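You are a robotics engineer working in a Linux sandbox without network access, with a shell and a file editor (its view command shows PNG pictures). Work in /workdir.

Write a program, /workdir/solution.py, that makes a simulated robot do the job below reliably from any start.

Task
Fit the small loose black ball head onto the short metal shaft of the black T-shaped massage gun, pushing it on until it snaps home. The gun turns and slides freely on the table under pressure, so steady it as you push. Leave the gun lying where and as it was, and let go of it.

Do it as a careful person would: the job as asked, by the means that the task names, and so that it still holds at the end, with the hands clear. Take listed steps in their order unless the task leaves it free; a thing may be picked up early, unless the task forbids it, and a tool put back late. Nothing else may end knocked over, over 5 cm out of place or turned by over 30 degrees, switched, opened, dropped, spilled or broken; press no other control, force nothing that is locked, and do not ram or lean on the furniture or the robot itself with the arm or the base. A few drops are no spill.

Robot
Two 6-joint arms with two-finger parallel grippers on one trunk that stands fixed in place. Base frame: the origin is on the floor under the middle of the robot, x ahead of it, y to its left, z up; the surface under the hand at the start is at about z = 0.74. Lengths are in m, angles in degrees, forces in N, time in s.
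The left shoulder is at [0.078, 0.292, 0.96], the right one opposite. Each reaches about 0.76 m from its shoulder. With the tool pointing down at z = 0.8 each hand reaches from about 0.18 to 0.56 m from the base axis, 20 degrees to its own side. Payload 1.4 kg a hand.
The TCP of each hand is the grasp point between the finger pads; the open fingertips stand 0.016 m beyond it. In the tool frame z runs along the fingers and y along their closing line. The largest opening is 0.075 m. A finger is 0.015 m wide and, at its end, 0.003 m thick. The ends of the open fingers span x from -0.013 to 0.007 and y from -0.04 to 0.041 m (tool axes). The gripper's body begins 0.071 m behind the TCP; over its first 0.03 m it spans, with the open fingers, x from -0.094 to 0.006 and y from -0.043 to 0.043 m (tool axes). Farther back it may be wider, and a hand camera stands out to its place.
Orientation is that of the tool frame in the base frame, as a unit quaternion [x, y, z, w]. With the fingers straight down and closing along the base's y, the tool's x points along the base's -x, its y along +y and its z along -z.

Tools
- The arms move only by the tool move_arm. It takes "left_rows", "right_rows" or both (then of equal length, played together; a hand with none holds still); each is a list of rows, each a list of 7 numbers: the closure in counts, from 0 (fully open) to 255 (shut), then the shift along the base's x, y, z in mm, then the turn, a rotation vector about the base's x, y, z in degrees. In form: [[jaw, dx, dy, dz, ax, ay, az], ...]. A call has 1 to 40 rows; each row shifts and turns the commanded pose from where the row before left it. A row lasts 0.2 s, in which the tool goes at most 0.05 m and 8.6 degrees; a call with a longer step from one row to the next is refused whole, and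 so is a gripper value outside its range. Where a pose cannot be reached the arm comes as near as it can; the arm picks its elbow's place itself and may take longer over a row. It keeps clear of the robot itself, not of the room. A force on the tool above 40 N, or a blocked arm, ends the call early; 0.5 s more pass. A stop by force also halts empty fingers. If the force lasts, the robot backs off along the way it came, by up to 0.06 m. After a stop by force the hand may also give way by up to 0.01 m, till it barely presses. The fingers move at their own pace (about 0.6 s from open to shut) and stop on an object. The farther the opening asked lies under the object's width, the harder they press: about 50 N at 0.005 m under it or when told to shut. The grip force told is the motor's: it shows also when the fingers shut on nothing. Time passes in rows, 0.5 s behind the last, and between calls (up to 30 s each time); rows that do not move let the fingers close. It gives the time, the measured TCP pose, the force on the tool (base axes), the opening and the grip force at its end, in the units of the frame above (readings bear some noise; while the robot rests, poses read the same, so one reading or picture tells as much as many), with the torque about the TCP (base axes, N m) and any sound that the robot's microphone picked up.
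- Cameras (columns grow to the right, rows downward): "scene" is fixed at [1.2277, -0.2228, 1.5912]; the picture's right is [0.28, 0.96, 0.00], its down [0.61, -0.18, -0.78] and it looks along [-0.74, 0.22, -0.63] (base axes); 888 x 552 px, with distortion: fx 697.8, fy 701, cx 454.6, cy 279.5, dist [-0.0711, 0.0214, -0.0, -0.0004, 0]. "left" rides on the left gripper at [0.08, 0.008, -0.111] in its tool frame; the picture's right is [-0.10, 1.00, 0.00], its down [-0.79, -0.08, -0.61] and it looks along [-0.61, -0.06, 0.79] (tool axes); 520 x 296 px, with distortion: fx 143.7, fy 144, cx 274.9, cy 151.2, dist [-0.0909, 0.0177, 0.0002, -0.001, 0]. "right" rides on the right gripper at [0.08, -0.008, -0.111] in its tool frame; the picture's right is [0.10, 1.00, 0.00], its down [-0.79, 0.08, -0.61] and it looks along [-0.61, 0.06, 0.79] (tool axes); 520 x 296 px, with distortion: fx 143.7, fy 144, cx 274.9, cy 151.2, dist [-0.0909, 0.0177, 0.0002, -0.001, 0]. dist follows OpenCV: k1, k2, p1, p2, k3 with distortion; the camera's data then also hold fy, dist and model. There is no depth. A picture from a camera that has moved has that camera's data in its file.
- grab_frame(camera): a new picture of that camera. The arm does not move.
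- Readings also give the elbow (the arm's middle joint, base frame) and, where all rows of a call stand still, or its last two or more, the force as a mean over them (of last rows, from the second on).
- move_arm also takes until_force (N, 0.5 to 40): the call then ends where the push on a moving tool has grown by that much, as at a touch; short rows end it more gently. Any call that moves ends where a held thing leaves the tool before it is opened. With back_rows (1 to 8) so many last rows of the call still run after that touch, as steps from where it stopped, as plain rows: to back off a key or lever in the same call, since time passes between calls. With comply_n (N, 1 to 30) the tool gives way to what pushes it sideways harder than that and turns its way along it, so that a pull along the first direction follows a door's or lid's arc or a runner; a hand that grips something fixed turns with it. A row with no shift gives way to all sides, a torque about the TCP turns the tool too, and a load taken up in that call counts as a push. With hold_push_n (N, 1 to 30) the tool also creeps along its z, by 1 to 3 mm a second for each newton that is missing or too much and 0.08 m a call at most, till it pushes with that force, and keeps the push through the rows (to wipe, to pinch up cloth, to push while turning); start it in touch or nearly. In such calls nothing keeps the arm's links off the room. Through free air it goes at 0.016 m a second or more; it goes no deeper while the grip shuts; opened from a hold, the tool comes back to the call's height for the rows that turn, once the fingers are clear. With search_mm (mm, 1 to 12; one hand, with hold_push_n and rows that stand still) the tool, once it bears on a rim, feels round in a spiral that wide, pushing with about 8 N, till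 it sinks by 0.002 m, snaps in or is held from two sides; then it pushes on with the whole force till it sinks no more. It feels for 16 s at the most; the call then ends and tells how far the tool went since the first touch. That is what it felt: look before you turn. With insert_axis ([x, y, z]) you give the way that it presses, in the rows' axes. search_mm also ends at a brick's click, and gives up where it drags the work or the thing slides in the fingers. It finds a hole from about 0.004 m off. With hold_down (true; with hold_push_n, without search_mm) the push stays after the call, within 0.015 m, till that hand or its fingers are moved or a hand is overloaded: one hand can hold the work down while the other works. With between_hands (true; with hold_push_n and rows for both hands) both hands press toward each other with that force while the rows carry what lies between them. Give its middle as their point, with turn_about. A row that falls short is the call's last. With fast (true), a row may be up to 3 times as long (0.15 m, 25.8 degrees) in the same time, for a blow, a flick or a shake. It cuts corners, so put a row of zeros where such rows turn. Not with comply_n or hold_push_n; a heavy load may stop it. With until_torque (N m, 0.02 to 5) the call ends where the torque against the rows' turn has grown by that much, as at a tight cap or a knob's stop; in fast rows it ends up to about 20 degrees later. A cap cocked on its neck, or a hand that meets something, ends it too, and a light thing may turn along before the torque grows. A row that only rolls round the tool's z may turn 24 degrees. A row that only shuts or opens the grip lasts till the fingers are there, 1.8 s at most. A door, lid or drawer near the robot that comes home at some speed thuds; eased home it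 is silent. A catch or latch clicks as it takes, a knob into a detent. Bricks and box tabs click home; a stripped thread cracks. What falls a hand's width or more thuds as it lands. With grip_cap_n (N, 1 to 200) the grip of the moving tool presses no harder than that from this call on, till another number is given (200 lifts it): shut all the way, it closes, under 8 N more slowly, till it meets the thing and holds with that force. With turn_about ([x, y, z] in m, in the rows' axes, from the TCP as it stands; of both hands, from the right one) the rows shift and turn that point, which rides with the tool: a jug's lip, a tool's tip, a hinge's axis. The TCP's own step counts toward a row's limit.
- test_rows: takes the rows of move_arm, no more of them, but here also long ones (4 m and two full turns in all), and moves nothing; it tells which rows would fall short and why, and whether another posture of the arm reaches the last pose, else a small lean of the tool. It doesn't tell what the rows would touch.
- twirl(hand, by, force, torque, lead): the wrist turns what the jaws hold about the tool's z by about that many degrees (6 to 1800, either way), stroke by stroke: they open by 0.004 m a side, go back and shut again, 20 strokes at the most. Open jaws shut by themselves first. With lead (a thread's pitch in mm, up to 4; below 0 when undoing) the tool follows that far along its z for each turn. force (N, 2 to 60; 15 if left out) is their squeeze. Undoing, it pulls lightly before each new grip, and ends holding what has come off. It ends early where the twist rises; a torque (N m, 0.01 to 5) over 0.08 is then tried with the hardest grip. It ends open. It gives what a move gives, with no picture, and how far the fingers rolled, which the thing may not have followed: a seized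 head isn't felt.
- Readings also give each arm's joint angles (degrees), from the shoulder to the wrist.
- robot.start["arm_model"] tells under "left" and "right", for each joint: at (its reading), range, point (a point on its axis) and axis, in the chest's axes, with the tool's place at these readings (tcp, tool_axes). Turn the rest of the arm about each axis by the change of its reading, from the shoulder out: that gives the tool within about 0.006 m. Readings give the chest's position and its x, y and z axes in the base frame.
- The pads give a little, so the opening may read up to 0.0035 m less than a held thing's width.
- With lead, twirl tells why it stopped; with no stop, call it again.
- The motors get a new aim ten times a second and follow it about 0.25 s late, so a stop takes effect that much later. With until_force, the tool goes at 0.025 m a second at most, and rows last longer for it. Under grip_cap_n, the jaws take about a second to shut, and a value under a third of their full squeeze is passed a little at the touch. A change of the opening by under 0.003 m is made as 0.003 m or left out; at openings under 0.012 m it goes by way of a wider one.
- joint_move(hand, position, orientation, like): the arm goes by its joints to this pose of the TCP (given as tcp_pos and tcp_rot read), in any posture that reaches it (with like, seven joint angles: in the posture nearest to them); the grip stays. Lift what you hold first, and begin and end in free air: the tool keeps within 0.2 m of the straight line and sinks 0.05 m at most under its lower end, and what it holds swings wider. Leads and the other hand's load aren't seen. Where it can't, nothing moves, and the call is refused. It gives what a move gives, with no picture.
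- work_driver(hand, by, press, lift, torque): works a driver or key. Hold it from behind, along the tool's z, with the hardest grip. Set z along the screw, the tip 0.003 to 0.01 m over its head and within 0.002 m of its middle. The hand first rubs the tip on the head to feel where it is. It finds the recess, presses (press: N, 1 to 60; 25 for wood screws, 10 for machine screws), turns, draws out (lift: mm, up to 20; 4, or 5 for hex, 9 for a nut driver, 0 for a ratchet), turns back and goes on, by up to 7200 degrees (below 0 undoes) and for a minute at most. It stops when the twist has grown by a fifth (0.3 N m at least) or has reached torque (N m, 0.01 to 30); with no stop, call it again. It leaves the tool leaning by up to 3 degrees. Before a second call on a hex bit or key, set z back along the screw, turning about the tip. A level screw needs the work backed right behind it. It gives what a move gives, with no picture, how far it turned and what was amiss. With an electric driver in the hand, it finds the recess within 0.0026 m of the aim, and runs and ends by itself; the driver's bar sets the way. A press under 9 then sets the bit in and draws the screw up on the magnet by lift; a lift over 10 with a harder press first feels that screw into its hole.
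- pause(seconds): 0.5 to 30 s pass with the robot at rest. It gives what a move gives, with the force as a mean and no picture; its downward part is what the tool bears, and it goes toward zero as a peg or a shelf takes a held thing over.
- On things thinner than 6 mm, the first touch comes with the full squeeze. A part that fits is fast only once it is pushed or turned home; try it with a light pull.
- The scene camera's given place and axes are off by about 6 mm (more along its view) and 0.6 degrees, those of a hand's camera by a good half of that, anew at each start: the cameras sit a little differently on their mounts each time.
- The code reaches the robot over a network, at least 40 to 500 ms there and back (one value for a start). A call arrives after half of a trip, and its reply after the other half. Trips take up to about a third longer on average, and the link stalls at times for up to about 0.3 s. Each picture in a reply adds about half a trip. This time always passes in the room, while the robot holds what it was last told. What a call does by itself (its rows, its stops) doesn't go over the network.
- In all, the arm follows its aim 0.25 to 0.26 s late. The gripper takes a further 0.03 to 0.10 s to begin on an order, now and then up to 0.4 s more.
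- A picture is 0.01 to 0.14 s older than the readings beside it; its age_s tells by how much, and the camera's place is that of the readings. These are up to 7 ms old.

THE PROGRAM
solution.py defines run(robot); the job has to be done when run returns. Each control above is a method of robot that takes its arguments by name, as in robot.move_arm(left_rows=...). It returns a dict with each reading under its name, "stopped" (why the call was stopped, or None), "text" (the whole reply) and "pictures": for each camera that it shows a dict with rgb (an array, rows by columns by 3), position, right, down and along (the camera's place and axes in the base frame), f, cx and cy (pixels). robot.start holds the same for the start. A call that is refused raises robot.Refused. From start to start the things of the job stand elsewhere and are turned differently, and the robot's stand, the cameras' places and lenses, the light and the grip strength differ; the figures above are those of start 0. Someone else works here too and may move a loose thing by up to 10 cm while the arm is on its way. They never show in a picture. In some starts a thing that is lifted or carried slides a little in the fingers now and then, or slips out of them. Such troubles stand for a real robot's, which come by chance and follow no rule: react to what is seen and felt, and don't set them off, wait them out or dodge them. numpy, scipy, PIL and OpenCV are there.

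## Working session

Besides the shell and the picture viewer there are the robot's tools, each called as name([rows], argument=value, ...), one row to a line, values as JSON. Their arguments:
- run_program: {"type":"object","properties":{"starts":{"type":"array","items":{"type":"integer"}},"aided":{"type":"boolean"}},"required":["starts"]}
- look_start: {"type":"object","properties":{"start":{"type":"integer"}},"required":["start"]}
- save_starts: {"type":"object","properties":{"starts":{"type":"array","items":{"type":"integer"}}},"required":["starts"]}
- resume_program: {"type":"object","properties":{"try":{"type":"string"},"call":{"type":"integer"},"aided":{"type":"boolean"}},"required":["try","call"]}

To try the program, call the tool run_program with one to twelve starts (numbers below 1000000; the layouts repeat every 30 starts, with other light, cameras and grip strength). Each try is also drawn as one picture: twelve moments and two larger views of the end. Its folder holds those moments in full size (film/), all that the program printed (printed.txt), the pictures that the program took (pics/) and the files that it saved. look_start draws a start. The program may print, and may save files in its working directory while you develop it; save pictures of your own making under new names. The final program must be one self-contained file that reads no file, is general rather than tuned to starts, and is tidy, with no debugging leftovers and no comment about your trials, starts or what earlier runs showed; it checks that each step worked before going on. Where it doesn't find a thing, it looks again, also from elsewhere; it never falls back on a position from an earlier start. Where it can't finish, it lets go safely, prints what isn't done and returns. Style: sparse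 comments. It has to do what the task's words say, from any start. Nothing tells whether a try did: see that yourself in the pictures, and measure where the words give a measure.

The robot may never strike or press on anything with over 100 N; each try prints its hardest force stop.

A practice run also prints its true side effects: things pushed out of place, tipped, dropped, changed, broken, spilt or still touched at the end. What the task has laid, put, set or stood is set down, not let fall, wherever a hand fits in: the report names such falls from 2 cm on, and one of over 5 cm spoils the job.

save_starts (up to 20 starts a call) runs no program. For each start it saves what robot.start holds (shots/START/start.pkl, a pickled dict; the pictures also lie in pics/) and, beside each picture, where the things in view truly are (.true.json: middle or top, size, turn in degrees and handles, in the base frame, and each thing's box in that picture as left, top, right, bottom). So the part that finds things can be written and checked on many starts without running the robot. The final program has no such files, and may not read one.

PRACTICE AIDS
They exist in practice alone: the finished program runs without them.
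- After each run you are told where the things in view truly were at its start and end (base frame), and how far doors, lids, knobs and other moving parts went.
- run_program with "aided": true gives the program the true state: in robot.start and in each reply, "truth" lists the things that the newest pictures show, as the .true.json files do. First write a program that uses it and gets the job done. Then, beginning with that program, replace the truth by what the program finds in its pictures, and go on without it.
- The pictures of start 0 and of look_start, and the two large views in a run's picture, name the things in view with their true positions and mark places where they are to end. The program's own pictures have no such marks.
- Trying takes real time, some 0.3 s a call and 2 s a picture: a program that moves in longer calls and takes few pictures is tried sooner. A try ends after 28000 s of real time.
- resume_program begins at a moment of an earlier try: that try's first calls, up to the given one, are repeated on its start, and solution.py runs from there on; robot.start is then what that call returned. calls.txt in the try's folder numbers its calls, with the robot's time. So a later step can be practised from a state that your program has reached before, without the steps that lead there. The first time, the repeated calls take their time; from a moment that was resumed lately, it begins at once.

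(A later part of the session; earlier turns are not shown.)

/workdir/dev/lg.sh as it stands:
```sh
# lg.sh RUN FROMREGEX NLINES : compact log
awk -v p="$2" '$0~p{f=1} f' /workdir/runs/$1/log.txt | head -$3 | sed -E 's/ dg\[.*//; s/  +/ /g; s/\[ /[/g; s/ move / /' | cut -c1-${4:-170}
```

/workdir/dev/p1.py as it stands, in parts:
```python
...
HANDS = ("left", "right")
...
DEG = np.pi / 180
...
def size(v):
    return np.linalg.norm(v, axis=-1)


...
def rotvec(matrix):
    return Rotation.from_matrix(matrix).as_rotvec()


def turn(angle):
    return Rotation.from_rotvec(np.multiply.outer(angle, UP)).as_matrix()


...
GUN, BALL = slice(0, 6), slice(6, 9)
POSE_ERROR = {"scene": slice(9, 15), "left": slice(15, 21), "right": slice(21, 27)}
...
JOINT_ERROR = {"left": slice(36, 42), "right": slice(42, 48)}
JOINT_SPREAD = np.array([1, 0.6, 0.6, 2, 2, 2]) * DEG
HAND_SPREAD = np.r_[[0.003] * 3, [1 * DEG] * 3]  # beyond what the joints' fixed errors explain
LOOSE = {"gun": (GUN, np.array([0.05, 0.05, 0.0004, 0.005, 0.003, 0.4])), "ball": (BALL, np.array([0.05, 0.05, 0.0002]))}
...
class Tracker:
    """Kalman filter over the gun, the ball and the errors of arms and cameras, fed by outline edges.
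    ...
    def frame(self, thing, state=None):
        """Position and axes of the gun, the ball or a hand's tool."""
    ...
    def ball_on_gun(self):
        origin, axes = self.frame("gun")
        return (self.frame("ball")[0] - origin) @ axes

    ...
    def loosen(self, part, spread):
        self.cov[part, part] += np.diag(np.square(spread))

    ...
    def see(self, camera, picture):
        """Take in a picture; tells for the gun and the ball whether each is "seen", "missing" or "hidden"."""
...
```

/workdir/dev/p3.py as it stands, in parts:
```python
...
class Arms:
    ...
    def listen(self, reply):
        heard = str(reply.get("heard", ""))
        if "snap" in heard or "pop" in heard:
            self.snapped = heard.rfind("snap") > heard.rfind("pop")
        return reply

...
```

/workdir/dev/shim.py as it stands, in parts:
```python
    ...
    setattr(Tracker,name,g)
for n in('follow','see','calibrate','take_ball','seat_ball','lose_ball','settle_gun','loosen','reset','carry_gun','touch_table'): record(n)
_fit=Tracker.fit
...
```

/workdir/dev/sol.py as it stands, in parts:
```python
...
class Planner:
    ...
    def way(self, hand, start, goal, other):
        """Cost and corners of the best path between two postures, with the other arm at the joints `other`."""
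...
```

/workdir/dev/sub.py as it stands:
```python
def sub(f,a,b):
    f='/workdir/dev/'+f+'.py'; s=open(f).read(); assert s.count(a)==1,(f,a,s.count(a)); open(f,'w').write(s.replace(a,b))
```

```bash
cd /workdir; cat > dev/t18.py <<'E'
"""t18.py RUNGLOB: how much each picture after a long move changes the hand's pose"""
import sys,pickle,glob,os,time,numpy as np
os.environ['OMP_NUM_THREADS']='1'
exec(open(os.environ.get('P1','/workdir/dev/p1.py')).read())
np.set_printoptions(precision=1,suppress=True,linewidth=250,sign=' ',floatmode='fixed')
_fit=Tracker.fit
def fit(s,*a):
    r=_fit(s,*a); s.fits=getattr(s,'fits',[])+[r]; return r
Tracker.fit=fit
V='-v' in sys.argv; N=[int(a[2:]) for a in sys.argv if a.startswith('-n')]; A=[]
for d in [d for p in sys.argv[1:] if p[0]!='-' for d in sorted(glob.glob(f'/workdir/runs/{p}'))]:
    st,EV=pickle.load(open(d+'/events.pkl','rb')); k=Tracker(st); last={}; R=[]
    for name,a,T,n,g in EV:
        if N and n>N[0]: break
        if name=='follow' and n==0 or name=='touch_table': continue
        if name in('see','follow'): k.gripped=set(g)
        h=a[0] if name=='see' else None
        if h in HANDS: f0=k.frame(h)
        k.fits=[]; r=getattr(k,name)(*a); l=([f[2:] for f in k.fits if f[0] is k.state]+[(0,{})])[0]
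        if h in HANDS:
            f=k.frame(h)
            if h in last and size(f[0]-last[h])>.05 and l[1]:
                R.append([size(f[0]-f0[0])*1000,size(rotvec(f[1]@f0[1].T))/DEG,l[0],l[1].get('gun',(1,1))[0]/l[1].get('gun',(1,1))[1]*100])
                if V: print('  ',n,h,np.array(R[-1]),r)
            last[h]=f[0]
    gn,b=T['massage gun'],T['ball head']; G=turn(gn['yaw']*DEG); t=np.array(gn['centre'])+G@[.046,.047,.001]
    R=np.array(R).reshape(-1,4); A+=list(R)
    print(os.path.basename(d),len(R),'mean',R.mean(0),'worst',np.r_[R.max(0)[:3],R[:,3].min()],'dg',(k.frame('gun')[0]-t)*1000,'db',(k.frame('ball')[0]-b['centre'])*1000,*([k.state[36:]/DEG] if V else []))
print('ALL',np.mean(A,0))
E
(P1=dev/old_p1.py python dev/t18.py '045*' > /tmp/a.txt &  python dev/t18.py '045*' > /tmp/b.txt; wait); cat /tmp/a.txt /tmp/b.txt
```

```text
045_start0 6 mean [  3.0   1.3   2.1  96.5] worst [  4.7   1.8   3.9  92.9] dg [ 0.5 -1.4  0.1] db [ 0.6 -1.8 -0.0]
045_start10 5 mean [  4.0   1.4   2.9  91.1] worst [  6.2   2.2   5.1  85.5] dg [ 3.6  1.5  0.1] db [ 4.3  1.5 -0.1]
045_start15 4 mean [  3.9   1.7   3.1  94.8] worst [  5.5   3.1   4.9  92.6] dg [-0.6  2.2  0.1] db [-0.7  1.2 -0.1]
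045_start17 6 mean [  3.2   0.8   1.5  95.1] worst [  4.9   1.3   2.0  89.2] dg [ 0.9 -0.1 -0.1] db [ 2.5  0.6 -0.1]
045_start18 6 mean [  5.9   1.3   5.3  96.9] worst [  9.4   3.2  11.3  92.9] dg [ 3.3 -1.6  0.2] db [ 3.3 -1.2 -0.1]
045_start2 4 mean [  3.9   2.0   3.2  86.5] worst [  5.1   3.3   4.1  69.4] dg [ 1.0  0.5  0.1] db [-0.1  0.4 -0.1]
045_start26 6 mean [  2.7   1.6   2.6  95.2] worst [  3.2   3.1   5.9  90.5] dg [ 6.6 -1.3  0.0] db [ 7.8 -2.6 -0.1]
045_start3 6 mean [  4.5   2.4   5.4  97.1] worst [  6.9   2.9   7.5  95.0] dg [ 1.5 -1.1  0.2] db [ 1.8 -1.5 -0.0]
045_start52 6 mean [  6.1   1.4   4.6  96.0] worst [ 10.2   2.8  10.0  88.5] dg [ 1.4 -0.9  0.1] db [ 1.6 -0.8 -0.0]
045_start58 6 mean [  3.2   1.5   2.5  92.4] worst [  5.3   2.3   3.6  88.5] dg [ 1.3  1.9 -0.0] db [ 2.9  0.1 -0.1]
045_start59 6 mean [  3.4   2.0   3.5  91.2] worst [  5.6   3.5   6.1  82.1] dg [ 5.0 -0.3  0.0] db [ 5.1 -0.5 -0.0]
045_start7 5 mean [  3.3   1.2   2.3  96.3] worst [  5.6   2.0   4.4  92.4] dg [-1.3  0.8 -0.0] db [-0.5  0.6  0.1]
ALL [  3.9   1.5   3.3  94.3]
045_start0 6 mean [  2.4   0.7   1.3  96.6] worst [  3.9   0.9   2.3  92.9] dg [-5.1 -1.8  0.1] db [-4.8 -2.3 -0.0]
045_start10 5 mean [  2.6   0.9   1.5  91.0] worst [  4.7   1.1   2.5  85.5] dg [-1.4 -3.1  0.0] db [-2.6 -2.6 -0.1]
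045_start15 5 mean [  2.8   0.7   1.7  95.1] worst [  5.2   1.4   4.3  89.9] dg [-3.1 -2.6  0.0] db [-4.2 -3.4 -0.1]
045_start17 6 mean [  2.9   0.7   1.7  95.6] worst [  6.8   1.1   4.1  91.9] dg [ 2.9 -3.2 -0.0] db [ 2.6 -2.8 -0.1]
045_start18 6 mean [  2.7   0.9   3.0  96.7] worst [  5.6   1.5   8.1  91.7] dg [11.6 -3.8  0.3] db [11.5 -3.5 -0.1]
045_start2 4 mean [  3.3   0.7   2.2  89.8] worst [  6.9   1.3   5.8  83.2] dg [-4.4 -1.9  0.2] db [-7.1 -2.0 -0.1]
045_start26 6 mean [  2.4   0.9   1.9  95.4] worst [  4.0   1.8   4.0  90.6] dg [ 5.1 -2.5  0.0] db [ 4.9 -3.2 -0.1]
045_start3 6 mean [  2.2   1.0   1.9  97.2] worst [  2.9   1.5   4.1  95.0] dg [-6.0 -1.2  0.1] db [-5.7 -1.6 -0.0]
045_start52 6 mean [  3.8   0.7   2.2  96.1] worst [  6.7   1.2   3.5  88.5] dg [-8.0 -0.2 -0.1] db [-7.6 -0.2  0.0]
045_start58 6 mean [  2.1   0.7   1.3  92.5] worst [  3.7   1.0   2.3  89.5] dg [-4.3  2.5 -0.0] db [-2.7  0.7 -0.1]
045_start59 6 mean [  3.1   1.1   2.2  91.3] worst [  5.0   1.9   5.2  82.1] dg [-0.9 -4.8 -0.1] db [-2.7 -3.5 -0.0]
045_start7 5 mean [  2.4   0.6   1.1  96.4] worst [  3.5   0.9   1.6  92.4] dg [-4.6 -1.0  0.0] db [-4.8 -1.9  0.0]
ALL [  2.7   0.8   1.8  94.6]
```

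```bash
cd /workdir; sed -i 's/JOINT_SPREAD = np.array(\[1, 0.6, 0.6, 2, 2, 2\])/JOINT_SPREAD = np.array([0.8, 0.35, 0.35, 2, 2, 2])/' dev/p1.py; python dev/t18.py '045*' | cut -c1-150 | tail -13;  (P1=dev/old_p1.py python dev/replay.py -n130 '044*' '043*' > /tmp/a.txt &  python dev/replay.py -n130 '044*' '043*' > /tmp/b.txt; wait); cat /tmp/a.txt /tmp/b.txt
```

```text
045_start0 6 mean [  2.3   0.7   1.3  96.6] worst [  3.5   0.9   2.3  92.9] dg [-5.1 -1.7  0.1] db [-4.8 -2.3 -0.0]
045_start10 5 mean [  2.4   0.9   1.5  90.8] worst [  4.2   1.1   2.4  85.5] dg [-1.2 -3.3  0.0] db [-2.6 -2.8 -0.1]
045_start15 5 mean [  2.5   0.8   1.6  95.7] worst [  5.0   1.4   4.3  91.9] dg [-3.0 -2.5  0.0] db [-4.2 -3.3 -0.1]
045_start17 6 mean [  2.7   0.7   1.7  95.2] worst [  6.5   1.1   4.2  89.2] dg [ 3.2 -3.4 -0.0] db [ 2.9 -3.0 -0.1]
045_start18 6 mean [  2.9   0.9   3.2  96.3] worst [  5.2   1.5   8.8  89.9] dg [12.5 -4.2  0.2] db [12.4 -3.7 -0.1]
045_start2 4 mean [  3.1   0.7   2.2  89.6] worst [  6.5   1.3   5.8  82.2] dg [-4.6 -2.0  0.2] db [-7.3 -2.2 -0.1]
045_start26 6 mean [  2.3   0.9   1.9  95.4] worst [  3.7   1.8   4.0  90.6] dg [ 5.1 -2.4  0.0] db [ 4.9 -3.1 -0.1]
045_start3 6 mean [  2.0   1.0   1.9  97.2] worst [  3.0   1.5   4.0  95.0] dg [-6.2 -1.6  0.1] db [-5.9 -2.0 -0.0]
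045_start52 6 mean [  3.6   0.7   2.2  96.1] worst [  6.5   1.2   3.7  88.5] dg [-8.3 -0.2 -0.1] db [-7.7 -0.2  0.0]
045_start58 6 mean [  2.1   0.7   1.4  92.5] worst [  3.8   1.1   2.6  89.5] dg [-3.8  1.9 -0.0] db [-2.3  0.3 -0.1]
045_start59 6 mean [  2.9   1.1   2.2  91.3] worst [  4.6   2.0   5.3  82.1] dg [-0.9 -4.7 -0.1] db [-2.7 -3.4 -0.0]
045_start7 5 mean [  2.2   0.5   1.0  95.1] worst [  3.4   0.9   1.8  92.4] dg [-4.2 -1.6  0.1] db [-4.2 -2.3  0.0]
ALL [  2.6   0.8   1.8  94.5]
044_start48 n2 missing0 mean [ 0.8 -1.   1.9] max [ 0.8  1.2  2.1] 0.35s gun37/37 share0.78 clash4.1
044_start52 n2 missing0 mean [ 1.  -0.7 -3.4] max [ 1.2  0.7  5. ] 0.24s gun46/46 share0.74 clash9.7
044_start56 n2 missing0 mean [ 1.9 -0.1 -0.4] max [ 2.8  0.5  0.7] 0.26s gun32/32 share0.73 clash2.5
044_start58 n11 missing0 mean [ 1.4  1.3 -4.7] max [ 2.1  2.4  9.9] 0.22s gun52/55 share0.76 clash4.1
044_start59 n0 missing1 0.30s gun35/35 share0.82 clash6.9
044_start87 n4 missing0 mean [-0.2  0.2  0.6] max [ 1.6  0.6  1.3] 0.30s gun35/40 share0.79 clash2.2
043_start46 n10 missing0 mean [-0.1 -0.5  0.8] max [ 0.8  1.   1.3] 0.31s gun56/61 share0.75 clash4.8
043_start49 n3 missing0 mean [ 0.1  0.8  1. ] max [ 0.7  1.6  1.2] 0.32s gun35/35 share0.82 clash2.0
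043_start50 n3 missing0 mean [ 0.9 -0.2 -0.9] max [ 1.2  0.8  1.3] 0.31s gun29/31 share0.86 clash2.3
043_start51 n13 missing1 mean [ 0.  -0.1  0.5] max [ 1.1  1.   1.3] 0.28s gun49/56 share0.79 clash3.1
043_start53 n2 missing0 mean [-0.7  0.3 -0. ] max [ 0.8  0.6  0.4] 0.28s gun37/37 share0.84 clash1.7
043_start54 n2 missing0 mean [ 0.4  0.6  0.4] max [ 0.7  1.5  1.3] 0.27s gun31/36 share0.89 clash3.8
043_start55 n2 missing0 mean [ 0.9 -0.2 -0.5] max [ 1.   0.8  0.7] 0.28s gun37/37 share0.88 clash3.5
043_start57 n8 missing0 mean [ 0.7  0.3 -0.2] max [ 1.5  1.2  0.7] 0.27s gun50/55 share0.83 clash2.9
044_start48 n2 missing0 mean [ 0.8 -1.   1.8] max [ 0.8  1.2  2. ] 0.27s gun37/37 share0.78 clash4.3
044_start52 n2 missing1 mean [ 0.3 -0.1  0. ] max [ 0.4  0.2  0.3] 0.29s gun46/46 share0.81 clash3.5
044_start56 n2 missing0 mean [ 1.6 -0.1 -0.4] max [ 2.4  0.4  0.7] 0.35s gun31/32 share0.76 clash2.0
044_start58 n11 missing0 mean [ 1.3  1.2 -4.2] max [ 2.1  2.3  9.2] 0.33s gun54/55 share0.75 clash3.8
044_start59 n0 missing1 0.32s gun35/35 share0.82 clash6.0
044_start87 n4 missing0 mean [ 0.   0.2  0.7] max [ 0.6  0.6  1.5] 0.29s gun35/40 share0.79 clash2.5
043_start46 n10 missing0 mean [-0.1 -0.5  0.8] max [ 0.8  1.   1.3] 0.34s gun55/61 share0.74 clash4.4
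043_start49 n3 missing0 mean [ 0.2  0.9  0.7] max [ 0.7  1.7  1. ] 0.32s gun35/35 share0.82 clash2.1
043_start50 n3 missing0 mean [ 0.9 -0.2 -0.9] max [ 1.2  0.7  1.3] 0.29s gun29/31 share0.86 clash2.3
043_start51 n13 missing1 mean [ 0.  -0.2  0.4] max [ 1.  1.  1.] 0.30s gun47/56 share0.79 clash3.2
043_start53 n2 missing0 mean [-0.7  0.4 -0. ] max [ 0.8  0.7  0.4] 0.31s gun37/37 share0.84 clash3.0
043_start54 n2 missing0 mean [ 0.3  0.6  0.4] max [ 0.6  1.5  1.2] 0.30s gun31/36 share0.90 clash3.7
043_start55 n2 missing0 mean [ 0.8 -0.2 -0.6] max [ 1.   0.8  0.6] 0.29s gun37/37 share0.88 clash3.1
043_start57 n8 missing0 mean [ 0.7  0.3 -0.1] max [ 1.4  1.2  0.6] 0.29s gun50/55 share0.83 clash3.2
```

```bash
cd /workdir; python dev/replay.py -v -n110 044_start58 | cut -c1-150 | tail -42; cat dev/t7.py
```

```text
 27 left  ss c7 g37/50 b21/27 true[ 103.4 -132.9   46. ] err[ 0.4  4.   2. ] dg[-7.8  0.   0.5]0.9
 28 scene ss c4 g60/72 b25/25 true[ 103.4 -132.9   46. ] err[ 0.6  2.7  3.3] dg[-6.9  0.5 -0.2]0.9
 30 left  ss c21 g36/49 b12/15 true[ 55.   0.  48.] err[  3.3   0.6 -15.3] dg[-6.8  0.2  0.2]0.9
 31 right ss c40 g43/60 b50/52 true[ 55.   0.  48.] err[  3.1   3.9 -14.3] dg[-7.8  0.8 -0.1]0.7
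 32 scene sh c1 g61/72 true[ 55.   0.  48.] err[  3.1   3.9 -14.1] dg[-7.8  0.8 -0.3]0.7
 35 right ss c2 g38/55 b54/54 true[45.1 -3.  35. ] err[  3.1   2.9 -11.1] dg[-6.5  1.  -0.4]0.7
 40 left  sh c0 g36/50 true[33.  -2.4 14. ] err[  4.6   2.2 -11.8] dg[-6.6  2.1 -0.3]0.7
 41 right ss c7 g36/55 b54/54 true[33.  -2.4 14. ] err[ 2.   1.9 -9.2] dg[-6.4  2.  -0.4]0.7
 42 scene sh c3 g59/72 true[33.  -2.4 14. ] err[ 2.   2.  -9.2] dg[-6.7  1.9 -0.2]0.6
 45 left  sh c0 g37/50 true[33.  -2.4 11. ] err[ 3.   1.8 -9.6] dg[-6.7  1.9 -0.2]0.6
 46 right ss c3 g35/54 b54/54 true[33.  -2.4 11. ] err[ 2.1  1.5 -8.2] dg[-6.6  1.8 -0.2]0.6
 47 scene sh c2 g61/73 true[33.  -2.4 11. ] err[ 2.1  1.6 -8.3] dg[-6.9  1.7 -0.2]0.5
 53 left  sh c0 g37/50 true[28.9 -2.6  6. ] err[-0.8  1.  -7.5] dg[-6.9  1.7 -0.1]0.5
 54 right ss c3 g36/54 b48/48 true[28.9 -2.6  6. ] err[ 1.1  2.3 -6.6] dg[-7.1  1.5 -0.2]0.5
 58 left  sh c0 g37/50 true[26.9 -2.2 11. ] err[ 1.7  2.  -6.8] dg[-6.2  1.5 -0.1]0.5
 59 right ss c1 g38/57 b46/46 true[26.9 -2.2 11. ] err[ 1.3  1.7 -5.9] dg[-6.1  1.5 -0.2]0.5
 61 left  sh c1 g37/51 true[24.7 -2.7 13. ] err[-1.1  1.7 -7.6] dg[-6.4  1.   0. ]0.4
 62 right ss c4 g40/59 b46/46 true[24.7 -2.7 13. ] err[ 1.2  1.9 -6.2] dg[-6.6  1.7 -0.2]0.6
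 64 left  sh c1 g38/51 true[24.7 -2.7 12. ] err[ 1.2  2.  -7.2] dg[-7.1  1.4 -0.3]0.5
 65 right ss c2 g41/59 b46/46 true[24.7 -2.7 12. ] err[ 1.3  1.8 -5.4] dg[-7.1  1.5 -0.7]0.6
 67 left  ss c8 g38/50 b17/17 true[56.  -0.2 -5. ] err[ 3.   3.2 -2.6] dg[-7.5  2.8 -1.2]0.5
 68 right ss c8 g24/38 b54/54 true[56.  -0.2 -5. ] err[ 0.4  0.1 -1.3] dg[-6.8  1.9 -1.5]0.6
 75 left  ss c11 g39/50 b19/19 true[ 39.7   0.2   1. ] err[ 0.4 -0.  -0.7] dg[-6.8  1.9 -1.3]0.6
 76 right ss c1 g31/42 b54/54 true[ 39.7   0.2   1. ] err[ 0.9  0.8 -0.9] dg[-7.   1.7 -1.3]0.6
 77 scene ss c2 g61/72 b31/31 true[ 39.7   0.2   1. ] err[ 0.7  0.8 -0.8] dg[-7.8  1.1 -1.4]0.5
 79 left  ss c0 g38/50 b12/12 true[ 29.9   2.3   0. ] err[ 0.4  0.4 -0.3] dg[-7.8  1.1 -1.4]0.5
 80 right ss c8 g41/54 b46/46 true[ 29.9   2.3   0. ] err[ 1.2  0.5 -0.7] dg[-7.9  0.9 -1.4]0.5
 83 left  ss c0 g36/49 b10/10 true[28.   2.7 -1. ] err[ 1.4 -0.  -1. ] dg[-7.9  0.9 -1.5]0.5
 84 right ss c0 g39/54 b46/46 true[28.   2.7 -1. ] err[ 1.4  0.  -0.8] dg[-7.9  0.9 -1.5]0.5
 86 left  ss c0 g36/49 b19/19 true[28.3 -0.4  0. ] err[ 0.8  1.7 -0.6] dg[-7.9 -0.1 -1.4]0.6
 87 right ss c3 g41/54 b46/46 true[28.3 -0.4  0. ] err[ 1.   0.7 -0.6] dg[-7.7  0.1 -1.4]0.6
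 91 left  ss c0 g37/49 b62/67 true[ 29.5   0.3   0. ] err[-1.3 -0.3  0.1] dg[-7.   0.  -1.5]0.4
 92 right ss c6 g42/54 b92/92 true[ 29.5   0.3   0. ] err[-0.7  0.   0. ] dg[-6.6 -0.6 -1.6]0.4
 95 left  ss c4 g39/49 b58/69 true[28.3 -0.2  0. ] err[ 0.6  0.5 -0.1] dg[-5.6  4.  -0.8]1.2
 96 scene ss c9 g56/72 b92/92 true[28.3 -0.2  0. ] err[ 0.7  0.6 -0.1] dg[-7.3  1.  -0.1]1.0
 98 left  ss c3 g42/49 b65/69 true[28.3 -0.3  0. ] err[ 0.6  0.7 -0.2] dg[-7.7  2.3 -0. ]1.4
 99 scene ss c2 g56/70 b94/94 true[28.3 -0.3  0. ] err[ 0.6  0.6 -0.1] dg[-7.7  1.7  0.3]1.2
103 scene ss c0 g77/94 b94/94 true[28.3 -0.3  0. ] err[ 0.6  0.6 -0. ] dg[-7.7  1.6  0.1]1.1
104 left  ss c2 g87/99 b85/85 true[28.3 -0.3  0. ] err[ 0.6  0.7 -0. ] dg[-7.8  1.5  0.1]1.0
105 right ss c1 g9/9 b81/81 true[28.3 -0.3  0. ] err[ 0.6  0.7 -0. ] dg[-8.1  1.7  0. ]1.0
106 scene ss c0 g77/94 b94/94 true[28.3 -0.3  0. ] err[ 0.6  0.6  0. ] dg[-8.   1.7  0.1]1.0
044_start58 n11 missing0 mean [ 1.3  1.2 -4.2] max [ 2.1  2.3  9.2] 0.34s gun54/55 share0.75 clash3.8
import sys,pickle,numpy as np
exec(open('/workdir/dev/p1.py').read())
np.set_printoptions(precision=1,suppress=True,linewidth=250,sign=' ')
st,EV=pickle.load(open(f'runs/{sys.argv[1]}/events.pkl','rb')); k=Tracker(st); h=sys.argv[2]; show=list(map(int,sys.argv[4:])); ims=[]
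for name,a,T,n,g in EV:
    if n>int(sys.argv[3]): break
    if name=='follow' and n==0: continue
    if name in('see','follow'): k.gripped=set(g)
    getattr(k,name)(*a)
    if name=='see' and (a[0]==h or k.carrier==h):
        p,R=k.frame(h); e=k.state[POSE_ERROR[h]]; sd=np.sqrt(np.diag(k.cov))
        print(n,a[0][0],'err',e[:3]*1000,e[3:]/DEG,'sd',sd[POSE_ERROR[h]][:3]*1000,'mount',k.state[MOUNT_ERROR[h]]*1000,'bias %.2f'%k.state[EDGE_BIAS[h]],'ball',(k.frame('ball')[0]-p)@R*1000,'gun rp',k.state[3:5]/DEG, 'db',(k.frame('ball')[0]-T['ball head']['centre'])*1000 if T else '')
        if n in show and a[0]==h:
            v=View(a[1]); eye=k.eye(h,v,k.state); Z=4; im=cv2.resize((255*(v.rgb/255)**.6).astype(np.uint8),None,fx=Z,fy=Z,interpolation=cv2.INTER_CUBIC)
            for t in('gun','ball',h):
                for u in v.project(k.placed(t,k.outline(t,eye[0],k.state)[0],k.state),*eye): cv2.circle(im,tuple(np.rint((u+.5)*Z-.5).astype(int).tolist()),1,(255,0,0),-1)
            ims.append(im[:1000,300:1900])
if ims: cv2.imwrite('dev/v.png',np.vstack(ims)[...,::-1])
```

```bash
cd /workdir; python dev/replay.py -v -n31 044_start58 | cut -c1-150 | head -20;  python dev/t7.py 044_start58 right 41 31 | cut -c1-200 | tail -12; bash dev/lg.sh 044_start58 '# plan' 70 150 | grep -E '^#|^ (28|29|30) '
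```

```text
  0 scene ss c3 g80/100 b100/100 true[ 111.7 -155.2   -6. ] err[ 1.3  1.2  2.8] dg[-0.   7.5 -0.1]0.3
  0 left  ss c7 g68/72 b100/100 l80/82 true[ 111.7 -155.2   -6. ] err[ 1.3  1.4  3. ] dg[ 0.   1.5 -0.2]0.5
  0 right ss c2 g51/58 b100/100 r86/86 true[ 111.7 -155.2   -6. ] err[ 1.3  1.3  3. ] dg[-0.7  0.2 -0.1]0.6
  2 right ss c2 g31/57 b100/100 r100/100 true[ 111.7 -155.2   -6. ] err[ 1.4  1.   2.7] dg[-4.   0.4 -0.1]0.3
  4 right hs c0 b100/100 r100/100 true[ 111.7 -155.2   -6. ] err[ 1.4  1.   2.7] dg[-3.9  0.4 -0.1]0.3
  6 right ss c1 g16/25 b100/100 r100/100 true[ 111.7 -155.2   -6. ] err[ 1.4  1.1  2.8] dg[-3.8  0.5 -0.1]0.3
 10 right ss c5 g14/23 b100/100 true[ 111.7 -155.2   -6. ] err[ 1.4  1.1  2.8] dg[-4.   0.8 -0.1]0.3
 12 right ss c0 g14/23 b92/92 true[ 111.7 -155.2   -6. ] err[ 1.4  1.2  2.8] dg[-4.1  0.8 -0.1]0.3
 15 right ss c1 g30/56 b50/50 true[ 108.7 -163.8   45. ] err[ 1.2  3.   1.4] dg[-4.2  0.8 -0.1]0.3
 16 scene ss c4 g76/100 b27/27 true[ 108.7 -163.8   45. ] err[ 1.4  2.5  2.7] dg[-4.1  0.9 -0.1]0.3
 18 left  sh c2 g86/97 l73/100 true[ 108.7 -163.8   45. ] err[ 1.3  3.   2.6] dg[-4.8  0.6 -0.1]0.3
 20 left  sh c1 g71/85 l59/82 true[ 108.9 -162.8   45. ] err[ 1.   2.2  2.7] dg[-5.1  0.7 -0.2]0.3
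 23 left  sh c2 g52/69 l57/64 true[ 108.9 -162.8   46. ] err[ 0.9  2.4  2.1] dg[-5.1  0.8 -0.2]0.3
 25 left  sh c2 g34/49 true[ 110.7 -157.9   46. ] err[ 0.3  1.1  1.7] dg[-5.9  1.7 -0.2]1.3
 27 left  ss c7 g37/50 b21/27 true[ 103.4 -132.9   46. ] err[ 0.4  4.   2. ] dg[-7.8  0.   0.5]0.9
 28 scene ss c4 g60/72 b25/25 true[ 103.4 -132.9   46. ] err[ 0.6  2.7  3.3] dg[-6.9  0.5 -0.2]0.9
 30 left  ss c21 g36/49 b12/15 true[ 55.   0.  48.] err[  3.3   0.6 -15.3] dg[-6.8  0.2  0.2]0.9
 31 right ss c40 g43/60 b50/52 true[ 55.   0.  48.] err[  3.1   3.9 -14.3] dg[-7.8  0.8 -0.1]0.7
044_start58 n0 missing0 0.42s gun17/18 share0.74 clash6.2
18 l err [ 0.9 -1.6  1.3] [-0.1  0.8  0.1] sd [ 2.4  2.4  2. ] mount [ 0.2  1.6  3.1] bias -0.19 ball [-0.  -0.1  8.6] gun rp [ 0.9 -0.1] db [-1.7 -0.7 -0. ]
20 l err [ 0.8 -1.6  1.3] [-0.1  0.8  0.1] sd [ 2.4  2.4  2. ] mount [ 0.2  1.6  3.1] bias -0.19 ball [-0.  -0.1  8.6] gun rp [ 0.9 -0.1] db [-2.7 -0.6  0.1]
23 l err [ 0.8 -1.6  1.3] [-0.1  0.8  0.1] sd [ 2.4  2.4  2. ] mount [ 0.2  1.6  3.1] bias -0.20 ball [-0.  -0.1  8.6] gun rp [ 0.9 -0. ] db [-2.5 -0.3 -0.7]
25 l err [ 0.8 -1.6  1.3] [-0.1  0.8  0.1] sd [ 2.4  2.4  2. ] mount [ 0.2  1.6  3.1] bias -0.20 ball [-0.  -0.1  8.6] gun rp [ 0.8  0.1] db [-2.3 -1.5 -0.8]
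27 l err [ 0.5 -1.6  1.6] [-0.1  0.8  0.1] sd [ 2.4  2.4  2. ] mount [ 0.2  1.6  3.1] bias -0.20 ball [ 0.2 -0.1  8.2] gun rp [ 1.4 -0.3] db [-3.  -1.1  0.1]
28 s err [ 0.4 -1.6  1.8] [-0.1  0.8  0.1] sd [ 2.4  2.4  2. ] mount [ 0.2  1.6  3. ] bias -0.21 ball [ 0.4 -0.2  8. ] gun rp [ 1.3 -0.2] db [-3.3 -1.2  0.5]
30 l err [-0.4 -1.4 -8.7] [ 0.   0.3  0. ] sd [ 2.9  2.5  2.1] mount [ 0.2  1.6  3.1] bias -0.20 ball [ 0.1 -0.2  8.4] gun rp [ 1.6 -0.2] db [ -5.5  -2.8 -14.8]
31 r err [ 1.6 -1.1 -8.8] [ 3.4  1.5  0.7] sd [ 2.1  2.4  2.1] mount [ 0.2  1.6  3.1] bias -0.20 ball [-0.7 -0.2  9.7] gun rp [ 1.7 -0.4] db [ -3.6  -1.1 -13.9]
32 s err [ 1.6 -1.1 -8.8] [ 3.5  1.5  0.7] sd [ 2.1  2.4  2.1] mount [ 0.2  1.6  3.1] bias -0.20 ball [-0.7 -0.2  9.7] gun rp [ 1.6 -0.3] db [ -3.6  -1.2 -14. ]
35 r err [ 1.1 -1.3 -6.9] [ 3.3  1.5  0.7] sd [ 2.1  2.3  2.1] mount [ 0.2  1.6  3.1] bias -0.20 ball [-0.9 -0.2 10. ] gun rp [ 1.6 -0.3] db [ -3.1  -1.3 -11.3]
40 l err [ 1.  -1.2 -6.2] [ 3.1  1.4  0.7] sd [ 2.3  2.5  2.3] mount [ 0.2  1.6  3.1] bias -0.20 ball [-0.9 -0.2 10. ] gun rp [ 1.7 -0.3] db [ -3.1  -1.9 -12. ]
41 r err [ 0.3  0.5 -4.9] [ 3.   1.4  0.9] sd [ 2.1  2.3  2.1] mount [ 0.2  1.6  3.1] bias -0.20 ball [-0.4 -0.1  9.3] gun rp [ 1.7 -0.3] db [-3.9  0.5 -9.4]
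# plan 2.53 carrier right hold [-60.8 -73.4] 265/35/-7 fit 180/-30/0 pick 100/-30/0 slide[-36 -16 0] 2.2s
# close_in right ball [-1. 0. 8.5] [2. 0.7 1.6]
# hold_gun
# locate gun
# plan 2.58 carrier right hold [-60.8 -73.8] 265/40/-6 fit 178/-28/-0 pick 100/-28/-0 slide[-35 -16 0] 0.2s
# close_in left gun [0. 0. 6.] [2.5 1.5 2.5]
# slide_gun 0.012
# step_aside right
# fit_ball
 29 41.3 r10 p[530.7 -33.5 817.3] F[-14.6 -3.3 0.3] g25.4 true[55. 0. 48.] t4 
# bring_ball [20. 0. 22.] [5. 5. 5.] ['right']
# seek_shaft
# bring_ball [10. 0. 1.] [3. 2. 2.5]
# bring_ball [0.7 0. -1.5] [1.8 1. 1.5]
# bring_ball [0.7 0. 2.5] [1.8 1. 1.5]
```

View /workdir/dev/v.png

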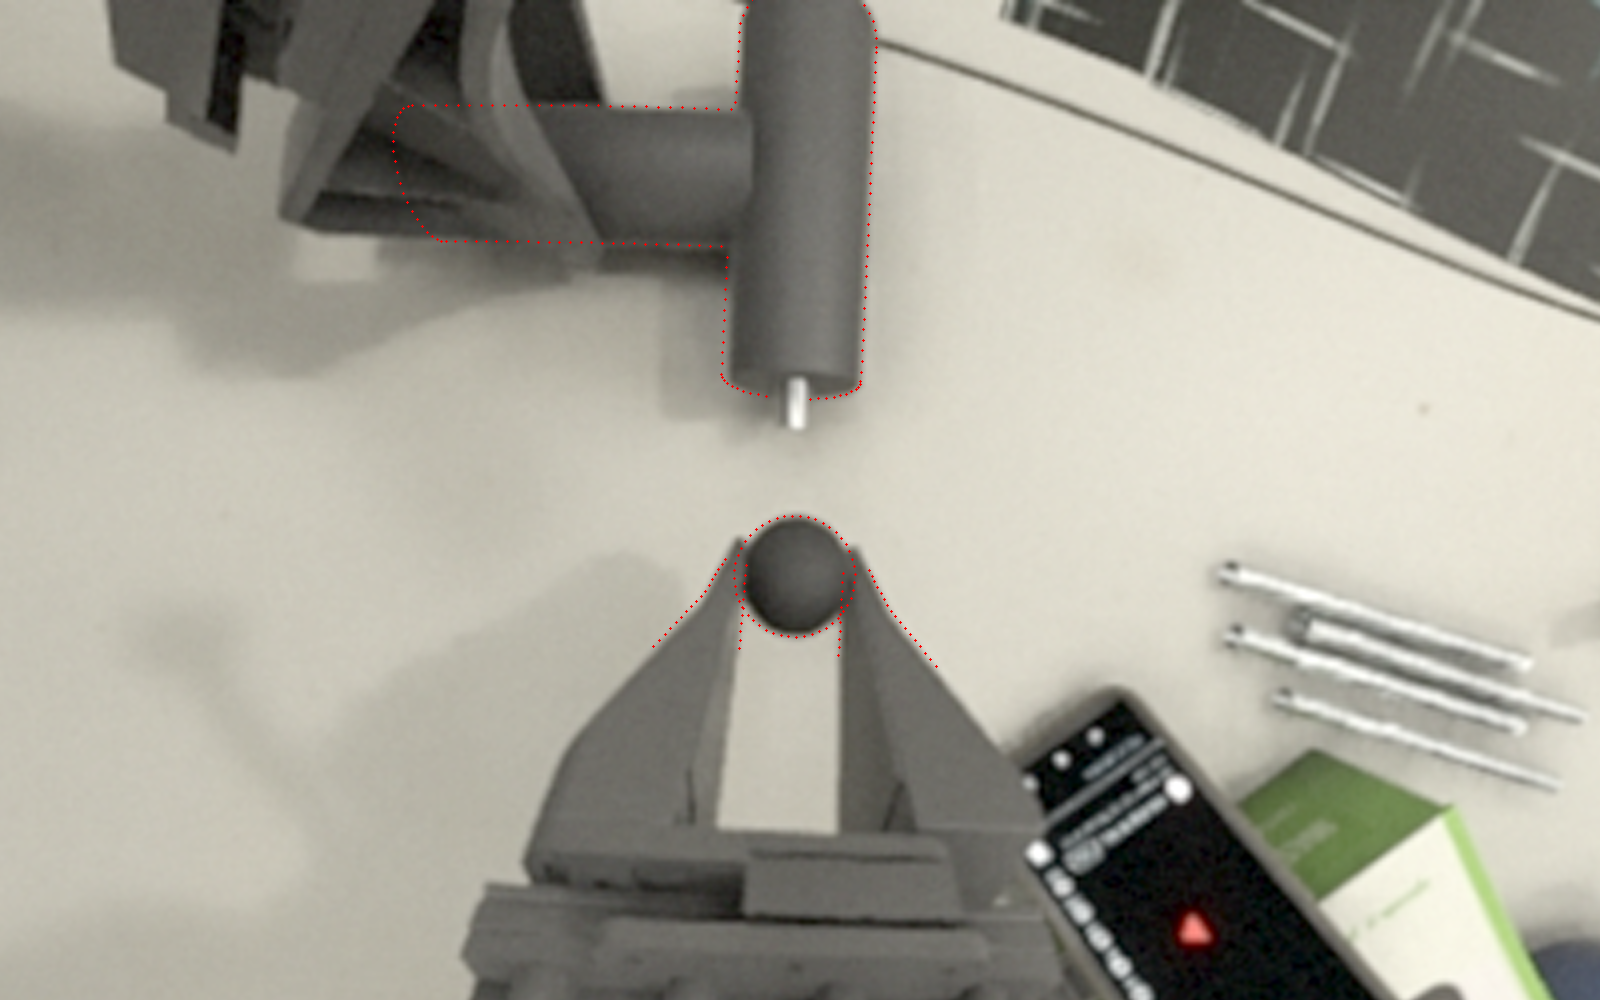

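```bash
cd /workdir/dev; cat > /tmp/e.py <<'E'
from sub import sub
sub('p1','''        anew = [thing for thing in things if thing not in self.known]
        while things:
            self.state, self.cov = belief[0].copy(), belief[1].copy()
''','''        anew, doubt = [thing for thing in things if thing not in self.known], False
        while things:
            self.state, self.cov = belief[0].copy(), belief[1].copy()
            if doubt:
                self.unsettle(4)
''')
sub('p1','''            if clash > 35 and movable:
                anew.append(max(movable, key=lambda thing: size((guess - belief[0])[LOOSE[thing][0]][:2])))
            elif poor:
                things.remove(poor[0])
                guess[LOOSE[poor[0]][0]] = belief[0][LOOSE[poor[0]][0]]
                anew = [thing for thing in things if thing not in self.known]
''','''            glimpsed = [thing for thing in things if found[thing][0] < 0.25 and clash > 10]
            if clash > 35 and movable and not glimpsed:
                anew.append(max(movable, key=lambda thing: size((guess - belief[0])[LOOSE[thing][0]][:2])))
            elif glimpsed or poor:
                dropped = (glimpsed + poor)[0]
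                things.remove(dropped)
                guess[LOOSE[dropped][0]] = belief[0][LOOSE[dropped][0]]
                anew = [thing for thing in things if thing not in self.known]
            elif clash > 20 and not doubt:
                doubt = True
''')
sub('p1','''    def reset(self, part, value, spread):''','''    def unsettle(self, much):
        """Allow for the hands and what they grip to have given way."""
        for hand in HANDS:
            self.loosen(POSE_ERROR[hand], much * np.repeat([0.0007, 0.003], 3))
        if "gun" in self.gripped:
            self.loosen(GUN, much * np.array([0.0007, 0.0007, 0.0003, 0.004, 0.007, 0.007]))
        if "ball" in self.gripped:
            self.loosen(BALL, much * np.array([0.0005, 0.0001, 0.0005]))

    def reset(self, part, value, spread):''')
sub('p3','''        for hand in HANDS:
            self.tracker.loosen(POSE_ERROR[hand], [0.0007] * 3 + [0.005] * 3)
        self.tracker.loosen(GUN, [0.001, 0.001, 0.0005, 0.005, 0.01, 0.01])
''','''        self.tracker.unsettle(1.4)
''')
sub('p3','''        reports = [self.tracker.see(camera, self.listen(self.robot.grab_frame(camera=camera))["pictures"][camera]) for camera in cameras]
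''','''        reports = [self.tracker.see(camera, self.picture(camera)) for camera in sorted(cameras, key=lambda camera: camera != self.tracker.carrier)]
''')
sub('p3','''    def look(self, *cameras):''','''    def picture(self, camera):
        return self.listen(self.robot.grab_frame(camera=camera))["pictures"][camera]

    def look(self, *cameras):''')
E
PYTHONPATH=. python /tmp/e.py; sed -i "s/'carry_gun','touch_table')/'carry_gun','touch_table','unsettle')/" shim.py; cd ..; (python dev/replay.py -n130 '044*' '042*' > /tmp/a.txt &  python dev/replay.py -n130 '043*' '041*' > /tmp/b.txt; wait); cat /tmp/a.txt /tmp/b.txt
```

```text
044_start48 n2 missing0 mean [ 0.8 -0.9  1.8] max [ 0.8  1.2  1.9] 0.34s gun37/37 share0.78 clash4.0
044_start52 n2 missing0 mean [ 0.2 -0.2  0.4] max [ 0.2  0.3  0.6] 0.34s gun41/46 share0.82 clash5.2
044_start56 n2 missing0 mean [ 1.6 -0.1 -0.4] max [ 2.4  0.4  0.7] 0.31s gun31/32 share0.76 clash2.0
044_start58 n11 missing0 mean [ 0.6  0.2  0.1] max [ 1.4  0.8  1.3] 0.22s gun54/55 share0.76 clash2.5
044_start59 n0 missing1 0.22s gun35/35 share0.82 clash6.0
044_start87 n4 missing0 mean [ 0.   0.2  0.7] max [ 0.6  0.6  1.5] 0.22s gun35/40 share0.79 clash2.5
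042_start33 n9 missing0 mean [ 0.2 -0.1  0.4] max [ 0.8  0.7  1.3] 0.34s gun51/51 share0.77 clash2.5
042_start34 n3 missing0 mean [ 0.3  0.9  0. ] max [ 0.4  1.   0.8] 0.35s gun31/33 share0.77 clash2.2
042_start37 n3 missing0 mean [ 0.2  0.4 -0.1] max [ 0.4  0.6  0.5] 0.24s gun32/33 share0.79 clash1.7
042_start42 n3 missing0 mean [ 0.4  0.8  0.3] max [ 0.9  1.1  0.4] 0.30s gun30/30 share0.80 clash2.2
042_start43 n10 missing0 mean [-0.2  1.   1. ] max [ 2.6  1.5  1.5] 0.24s gun51/64 share0.87 clash2.9
042_start44 n8 missing1 mean [ 0.8 -0.4 -0.1] max [ 1.4  1.4  1. ] 0.30s gun48/52 share0.84 clash2.0
043_start46 n10 missing0 mean [-0.1 -0.5  0.8] max [ 0.8  1.   1.3] 0.32s gun52/61 share0.76 clash2.8
043_start49 n3 missing0 mean [ 0.2  0.9  0.7] max [ 0.7  1.7  1. ] 0.25s gun35/35 share0.82 clash2.1
043_start50 n3 missing0 mean [ 0.9 -0.2 -0.9] max [ 1.2  0.7  1.3] 0.31s gun29/31 share0.86 clash2.3
043_start51 n13 missing2 mean [ 0.6 -0.   0.5] max [ 8.3  2.1  1.8] 0.24s gun46/56 share0.80 clash2.3
043_start53 n2 missing0 mean [-0.7  0.3 -0. ] max [ 0.8  0.6  0.5] 0.21s gun37/37 share0.84 clash1.9
043_start54 n2 missing0 mean [ 0.3  0.6  0.4] max [ 0.6  1.5  1.2] 0.28s gun31/36 share0.90 clash3.7
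043_start55 n2 missing0 mean [ 0.9 -0.2 -0.6] max [ 1.   0.8  0.6] 0.30s gun37/37 share0.88 clash2.8
043_start57 n8 missing0 mean [ 0.7  0.3 -0.1] max [ 1.4  1.2  0.6] 0.20s gun50/55 share0.83 clash2.4
041_start2 n3 missing0 mean [ 0.8  0.1 -0.3] max [ 0.9  0.4  1. ] 0.25s gun26/37 share0.86 clash1.8
041_start32 n8 missing0 mean [ 0.1  0.4 -0.4] max [ 0.8  0.8  1.6] 0.16s gun60/61 share0.92 clash3.0
041_start41 n10 missing1 mean [ 0.2  0.5  1.3] max [ 0.6  0.7  2.9] 0.27s gun52/52 share0.88 clash2.4
```

```bash
cd /workdir; python dev/replay.py -v -n130 043_start51 | cut -c1-130 | awk '$1>50' | head -34; bash dev/lg.sh 043_start51 'fit_ball' 150 120 | grep -E '^#|snap' | tr '\n' ';' | cut -c1-1500
```

```text
 54 left  sh c0 g74/84 true[ 28.3   0.3   1. ] err[-0.2 -0.1 -0.9] dg[-4.  -1.1 -0.2]-0.6
 55 right ss c2 g43/64 b42/42 true[ 28.3   0.3   1. ] err[-0.2  0.   1. ] dg[-3.9 -1.  -0.3]-0.6
 58 left  sh c0 g72/85 true[ 28.3   0.3   1. ] err[ 0.2  0.   0.6] dg[-3.8 -1.  -0.3]-0.6
 59 right ss c1 g43/64 b42/42 true[ 28.3   0.3   1. ] err[-0.2  0.   0.9] dg[-3.8 -1.  -0.4]-0.6
 61 left  sh c0 g72/85 true[ 28.4   1.3   1. ] err[ 0.5 -1.1  0.5] dg[-3.8 -0.9 -0.3]-0.6
 62 right ss c0 g42/63 b42/42 true[ 28.4   1.3   1. ] err[-0.4 -0.9  0.8] dg[-3.8 -1.  -0.4]-0.6
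 63 left  sh c0 g72/85 true[ 28.4   1.3   1. ] err[-0.4 -0.9  0.8] dg[-3.8 -1.  -0.4]-0.6
 64 right ss c0 g41/63 b42/42 true[ 28.4   1.3   1. ] err[-0.3 -0.9  0.7] dg[-3.8 -1.  -0.3]-0.6
 66 left  sh c0 g73/85 true[ 28.4   1.3   1. ] err[ 0.4 -1.   0.9] dg[-3.8 -1.  -0.3]-0.6
 67 right ss c0 g43/63 b44/44 true[ 28.4   1.3   1. ] err[-0.2 -1.   0.9] dg[-3.7 -0.9 -0.3]-0.6
 69 left  sh c1 g73/84 true[ 27.4   1.4   1. ] err[-1.3 -1.   1.4] dg[-4.  -1.8 -0.4]-0.8
 70 right ss c5 g44/64 b42/42 true[ 27.4   1.4   1. ] err[ 0.6 -1.   1. ] dg[-4.  -0.9 -0.3]-0.7
 72 left  sh c1 g75/84 true[ 27.3   0.4   1. ] err[ 1.5 -0.2 -1.9] dg[-5.  -0.6 -0.5]-0.7
 73 right ss c5 g42/64 b42/42 true[ 27.3   0.4   1. ] err[ 0.7 -0.1  0.3] dg[-5.  -0.5 -1. ]-0.6
 75 left  sm c7 g75/87 true[ 28.3   0.3   1. ] err[ 8.4  2.1  1.8] dg[-4.2  1.4 -1.2]-0.3
 76 right ms c0 b52/52 true[ 28.3   0.3   1. ] err[ 8.3  2.1  1.8] dg[-4.2  1.4 -1.2]-0.3
 79 left  ss c1 g71/85 b46/46 true[29.2 -0.8  1. ] err[ 0.2  0.5 -0.4] dg[-4.5 -0.8 -1. ]-0.5
 80 right hs c1 b81/81 true[29.2 -0.8  1. ] err[ 0.1  0.5 -0.2] dg[-4.5 -1.1 -0.3]-0.6
 85 right ss c5 g54/74 b92/92 true[29.2 -0.8  1. ] err[-0.2  0.4  0.1] dg[-4.4 -1.4 -1.1]-0.8
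 87 right ss c1 g50/70 b92/92 true[29.2 -0.8  1. ] err[-0.3  0.3  0.3] dg[-4.5 -1.4 -1.3]-0.8
 88 left  ss c0 g75/86 b44/44 true[29.2 -0.8  1. ] err[-0.2  0.4  0.1] dg[-4.4 -1.4 -1.2]-0.8
 89 right ss c0 g50/70 b92/92 true[29.2 -0.8  1. ] err[-0.3  0.3  0.2] dg[-4.4 -1.4 -1.3]-0.8
 92 left  sh c1 g72/83 true[28.2 -0.7  1. ] err[-3.5 -1.6 -2.1] dg[-5.1 -2.  -1.4]-1.0
 93 right ss c12 g50/71 b46/46 true[28.2 -0.7  1. ] err[-0.1  0.4 -0.5] dg[-5.7 -0.8 -1.8]-0.8
 95 left  ss c3 g72/84 b8/8 true[28.2 -0.7  1. ] err[ 0.7  0.3 -1.9] dg[-6.4 -0.3 -2.4]-1.0
 96 right ss c5 g51/72 b46/46 true[28.2 -0.7  1. ] err[-0.3  0.5 -0.4] dg[-6.4 -0.6 -2.7]-1.0
101 left  ss c3 g75/85 b46/46 true[28.2 -0.7  0. ] err[ 0.5  0.9 -0.1] dg[-5.6  0.3 -2.2]-1.0
102 right ss c10 g59/78 b90/90 true[28.2 -0.7  0. ] err[ 0.4  0.8  0.1] dg[-4.4 -0.9 -1.8]-0.8
107 scene ss c1 g76/100 b92/92 true[28.2 -0.7  0. ] err[ 0.3  0.8  0.2] dg[-4.2 -0.6 -0.1]-0.7
108 left  ss c2 g92/98 b50/50 true[28.2 -0.7  0. ] err[ 0.3  0.8  0.1] dg[-4.3 -0.2 -0.1]-0.7
109 right ss c2 g82/100 b92/92 true[28.2 -0.7  0. ] err[ 0.3  0.8  0. ] dg[-4.4 -0.2 -0.2]-0.7
110 scene ss c0 g77/100 b92/92 true[28.2 -0.7  0. ] err[ 0.3  0.8  0.1] dg[-4.4 -0.2 -0.2]-0.7
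# fit_ball;# bring_ball [20. 0. 22.] [5. 5. 5.] ['right'];# seek_shaft;# bring_ball [10. 0. 1.] [3. 2. 2.5];# bring_ball [0.7 0. -1.5] [1.8 1. 1.5];# bring_ball [0.7 0. 2.5] [1.8 1. 1.5];# press 3 0;# press 3 6;# press -6 0;# press 0 2;# regrip_ball;# press 4 6;# press 7 12;# press 7 18;# press 0 0;# release_ball;# leave_gun;# slide_gun 0.005;# release_gun;# step_aside right;# clear_hands;# step_aside left;# step_aside right;# locate gun;
```

```bash
cd /workdir; cat > dev/t19.py <<'E'
"""t19.py RUN CALLS..: all fits made in these calls"""
import sys,pickle,os,numpy as np
exec(open(os.environ.get('P1','/workdir/dev/p1.py')).read())
np.set_printoptions(precision=1,suppress=True,linewidth=250,sign=' ')
C=list(map(int,sys.argv[2:])); _fit=Tracker.fit
def fit(s,*a):
    r=_fit(s,*a)
    if n in C:
        b=s.state; s.state=a[3]; g0=s.ball_on_gun(); s.state=r[0]; print('   fit',n,a[0],a[4],f'c{r[2]:.0f}',{t:np.round(v,2).tolist() for t,v in r[3].items()},'guess',g0*1000,'->',s.ball_on_gun()*1000); s.state=b
    return r
Tracker.fit=fit
st,EV=pickle.load(open(f'runs/{sys.argv[1]}/events.pkl','rb')); k=Tracker(st)
for name,a,T,n,g in EV:
    if n>max(C): break
    if name=='follow' and n==0: continue
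    if name in('see','follow'): k.gripped=set(g)
    r=getattr(k,name)(*a)
    if n>=min(C)-2 and name in('see','follow'): print(n,name,r,k.ball_on_gun()*1000)
E
python dev/t19.py 043_start51 75 76; grep -E '^  +(71|74|77) ' runs/043_start51/log.txt | cut -c1-220
```

```text
73 see {'gun': 'seen', 'ball': 'seen'} [ 28.    0.3   1.3]
74 follow None [ 35.    3.7   2.6]
   fit 75 left 6 c7 {'gun': [0.74, 0.86], 'ball': [0.0, 0.15]} guess [31.7  0.9 -5.4] -> [ 36.7   2.4   2.9]
   fit 75 left 6 c7 {'gun': [0.75, 0.87]} guess [ 37.6   0.4   6.7] -> [ 36.7   2.4   2.8]
75 see {'gun': 'seen', 'ball': 'missing'} [ 36.7   2.4   2.8]
   fit 76 right 6 c40 {'gun': [0.41, 0.64], 'ball': [0.44, 0.44]} guess [24.3 -1.4 -1.4] -> [ 29.5   0.1   2.2]
   fit 76 right 18 c42 {'gun': [0.44, 0.65], 'ball': [0.44, 0.44]} guess [24.3 -1.4 -1.4] -> [ 29.3   0.2   2. ]
   fit 76 right 6 c15 {'gun': [0.24, 0.71], 'ball': [0.42, 0.42]} guess [24.3 -1.4 -1.4] -> [20.7 -0.1  3.3]
   fit 76 right 18 c9 {'gun': [0.25, 0.64], 'ball': [0.44, 0.44]} guess [24.3 -1.4 -1.4] -> [27.8 -0.2  3.7]
   fit 76 right 6 c0 {'ball': [0.52, 0.52]} guess [ 36.6   2.5   6.6] -> [ 36.6   2.4   2.8]
76 see {'gun': 'missing', 'ball': 'seen'} [ 36.6   2.4   2.8]
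   71  69.2 move l8 p[ 468.1  220.5  766. ] F[-1.8  0.6  4.7] g41.6 r8 p[ 475.9  102.2  773.9] F[ 5.8 -1.5 11.9] g28.0 true[ 27.3   0.4   1. ] t5 
   74  72.2 move l7 p[ 469.   223.9  765.2] F[ 0.3 -2.6  3.9] g41.6 r7 p[ 480.1   96.3  775.1] F[ 1.2  3.8  6.9] g28.0 true[ 28.3   0.3   1. ] t4 
   77  75.1 move l6 p[ 468.5  221.5  766.4] F[-0.4 -0.   1.8] g41.6 r6 p[ 476.8  101.   775.1] F[ 2.  -0.5  8.4] g28.0 true[ 28.3   0.3   1. ] t4 
```

```bash
cd /workdir/dev; cat > /tmp/e.py <<'E'
from sub import sub
sub('p1','''                doubt = True
''','''                guess, doubt = state, True
''')
E
PYTHONPATH=. python /tmp/e.py; cd ..; python dev/t19.py 043_start51 76 | tail -6; python dev/replay.py -n130 043_start51 044_start52 044_start58
```

```text
75 see {'gun': 'seen', 'ball': 'missing'} [ 36.7   2.4   2.8]
   fit 76 right 6 c40 {'gun': [0.41, 0.64], 'ball': [0.44, 0.44]} guess [24.3 -1.4 -1.4] -> [ 29.5   0.1   2.2]
   fit 76 right 18 c42 {'gun': [0.44, 0.65], 'ball': [0.44, 0.44]} guess [24.3 -1.4 -1.4] -> [ 29.3   0.2   2. ]
   fit 76 right 6 c4 {'gun': [0.44, 0.65], 'ball': [0.42, 0.42]} guess [ 29.3   0.2   2. ] -> [ 29.1   0.3   1.7]
   fit 76 right 18 c20 {'gun': [0.22, 0.8], 'ball': [0.48, 0.48]} guess [ 29.3   0.2   2. ] -> [23.4 -1.   2.6]
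76 see {'gun': 'seen', 'ball': 'seen'} [ 29.1   0.3   1.7]
043_start51 n13 missing1 mean [ 0.  -0.2  0.4] max [ 0.8  1.   1. ] 0.23s gun47/56 share0.79 clash2.3
044_start52 n2 missing0 mean [ 0.2 -0.2  0.4] max [ 0.2  0.3  0.6] 0.24s gun41/46 share0.82 clash5.3
044_start58 n11 missing0 mean [ 0.6  0.2  0.1] max [ 1.4  0.8  1.3] 0.21s gun54/55 share0.76 clash2.5
```

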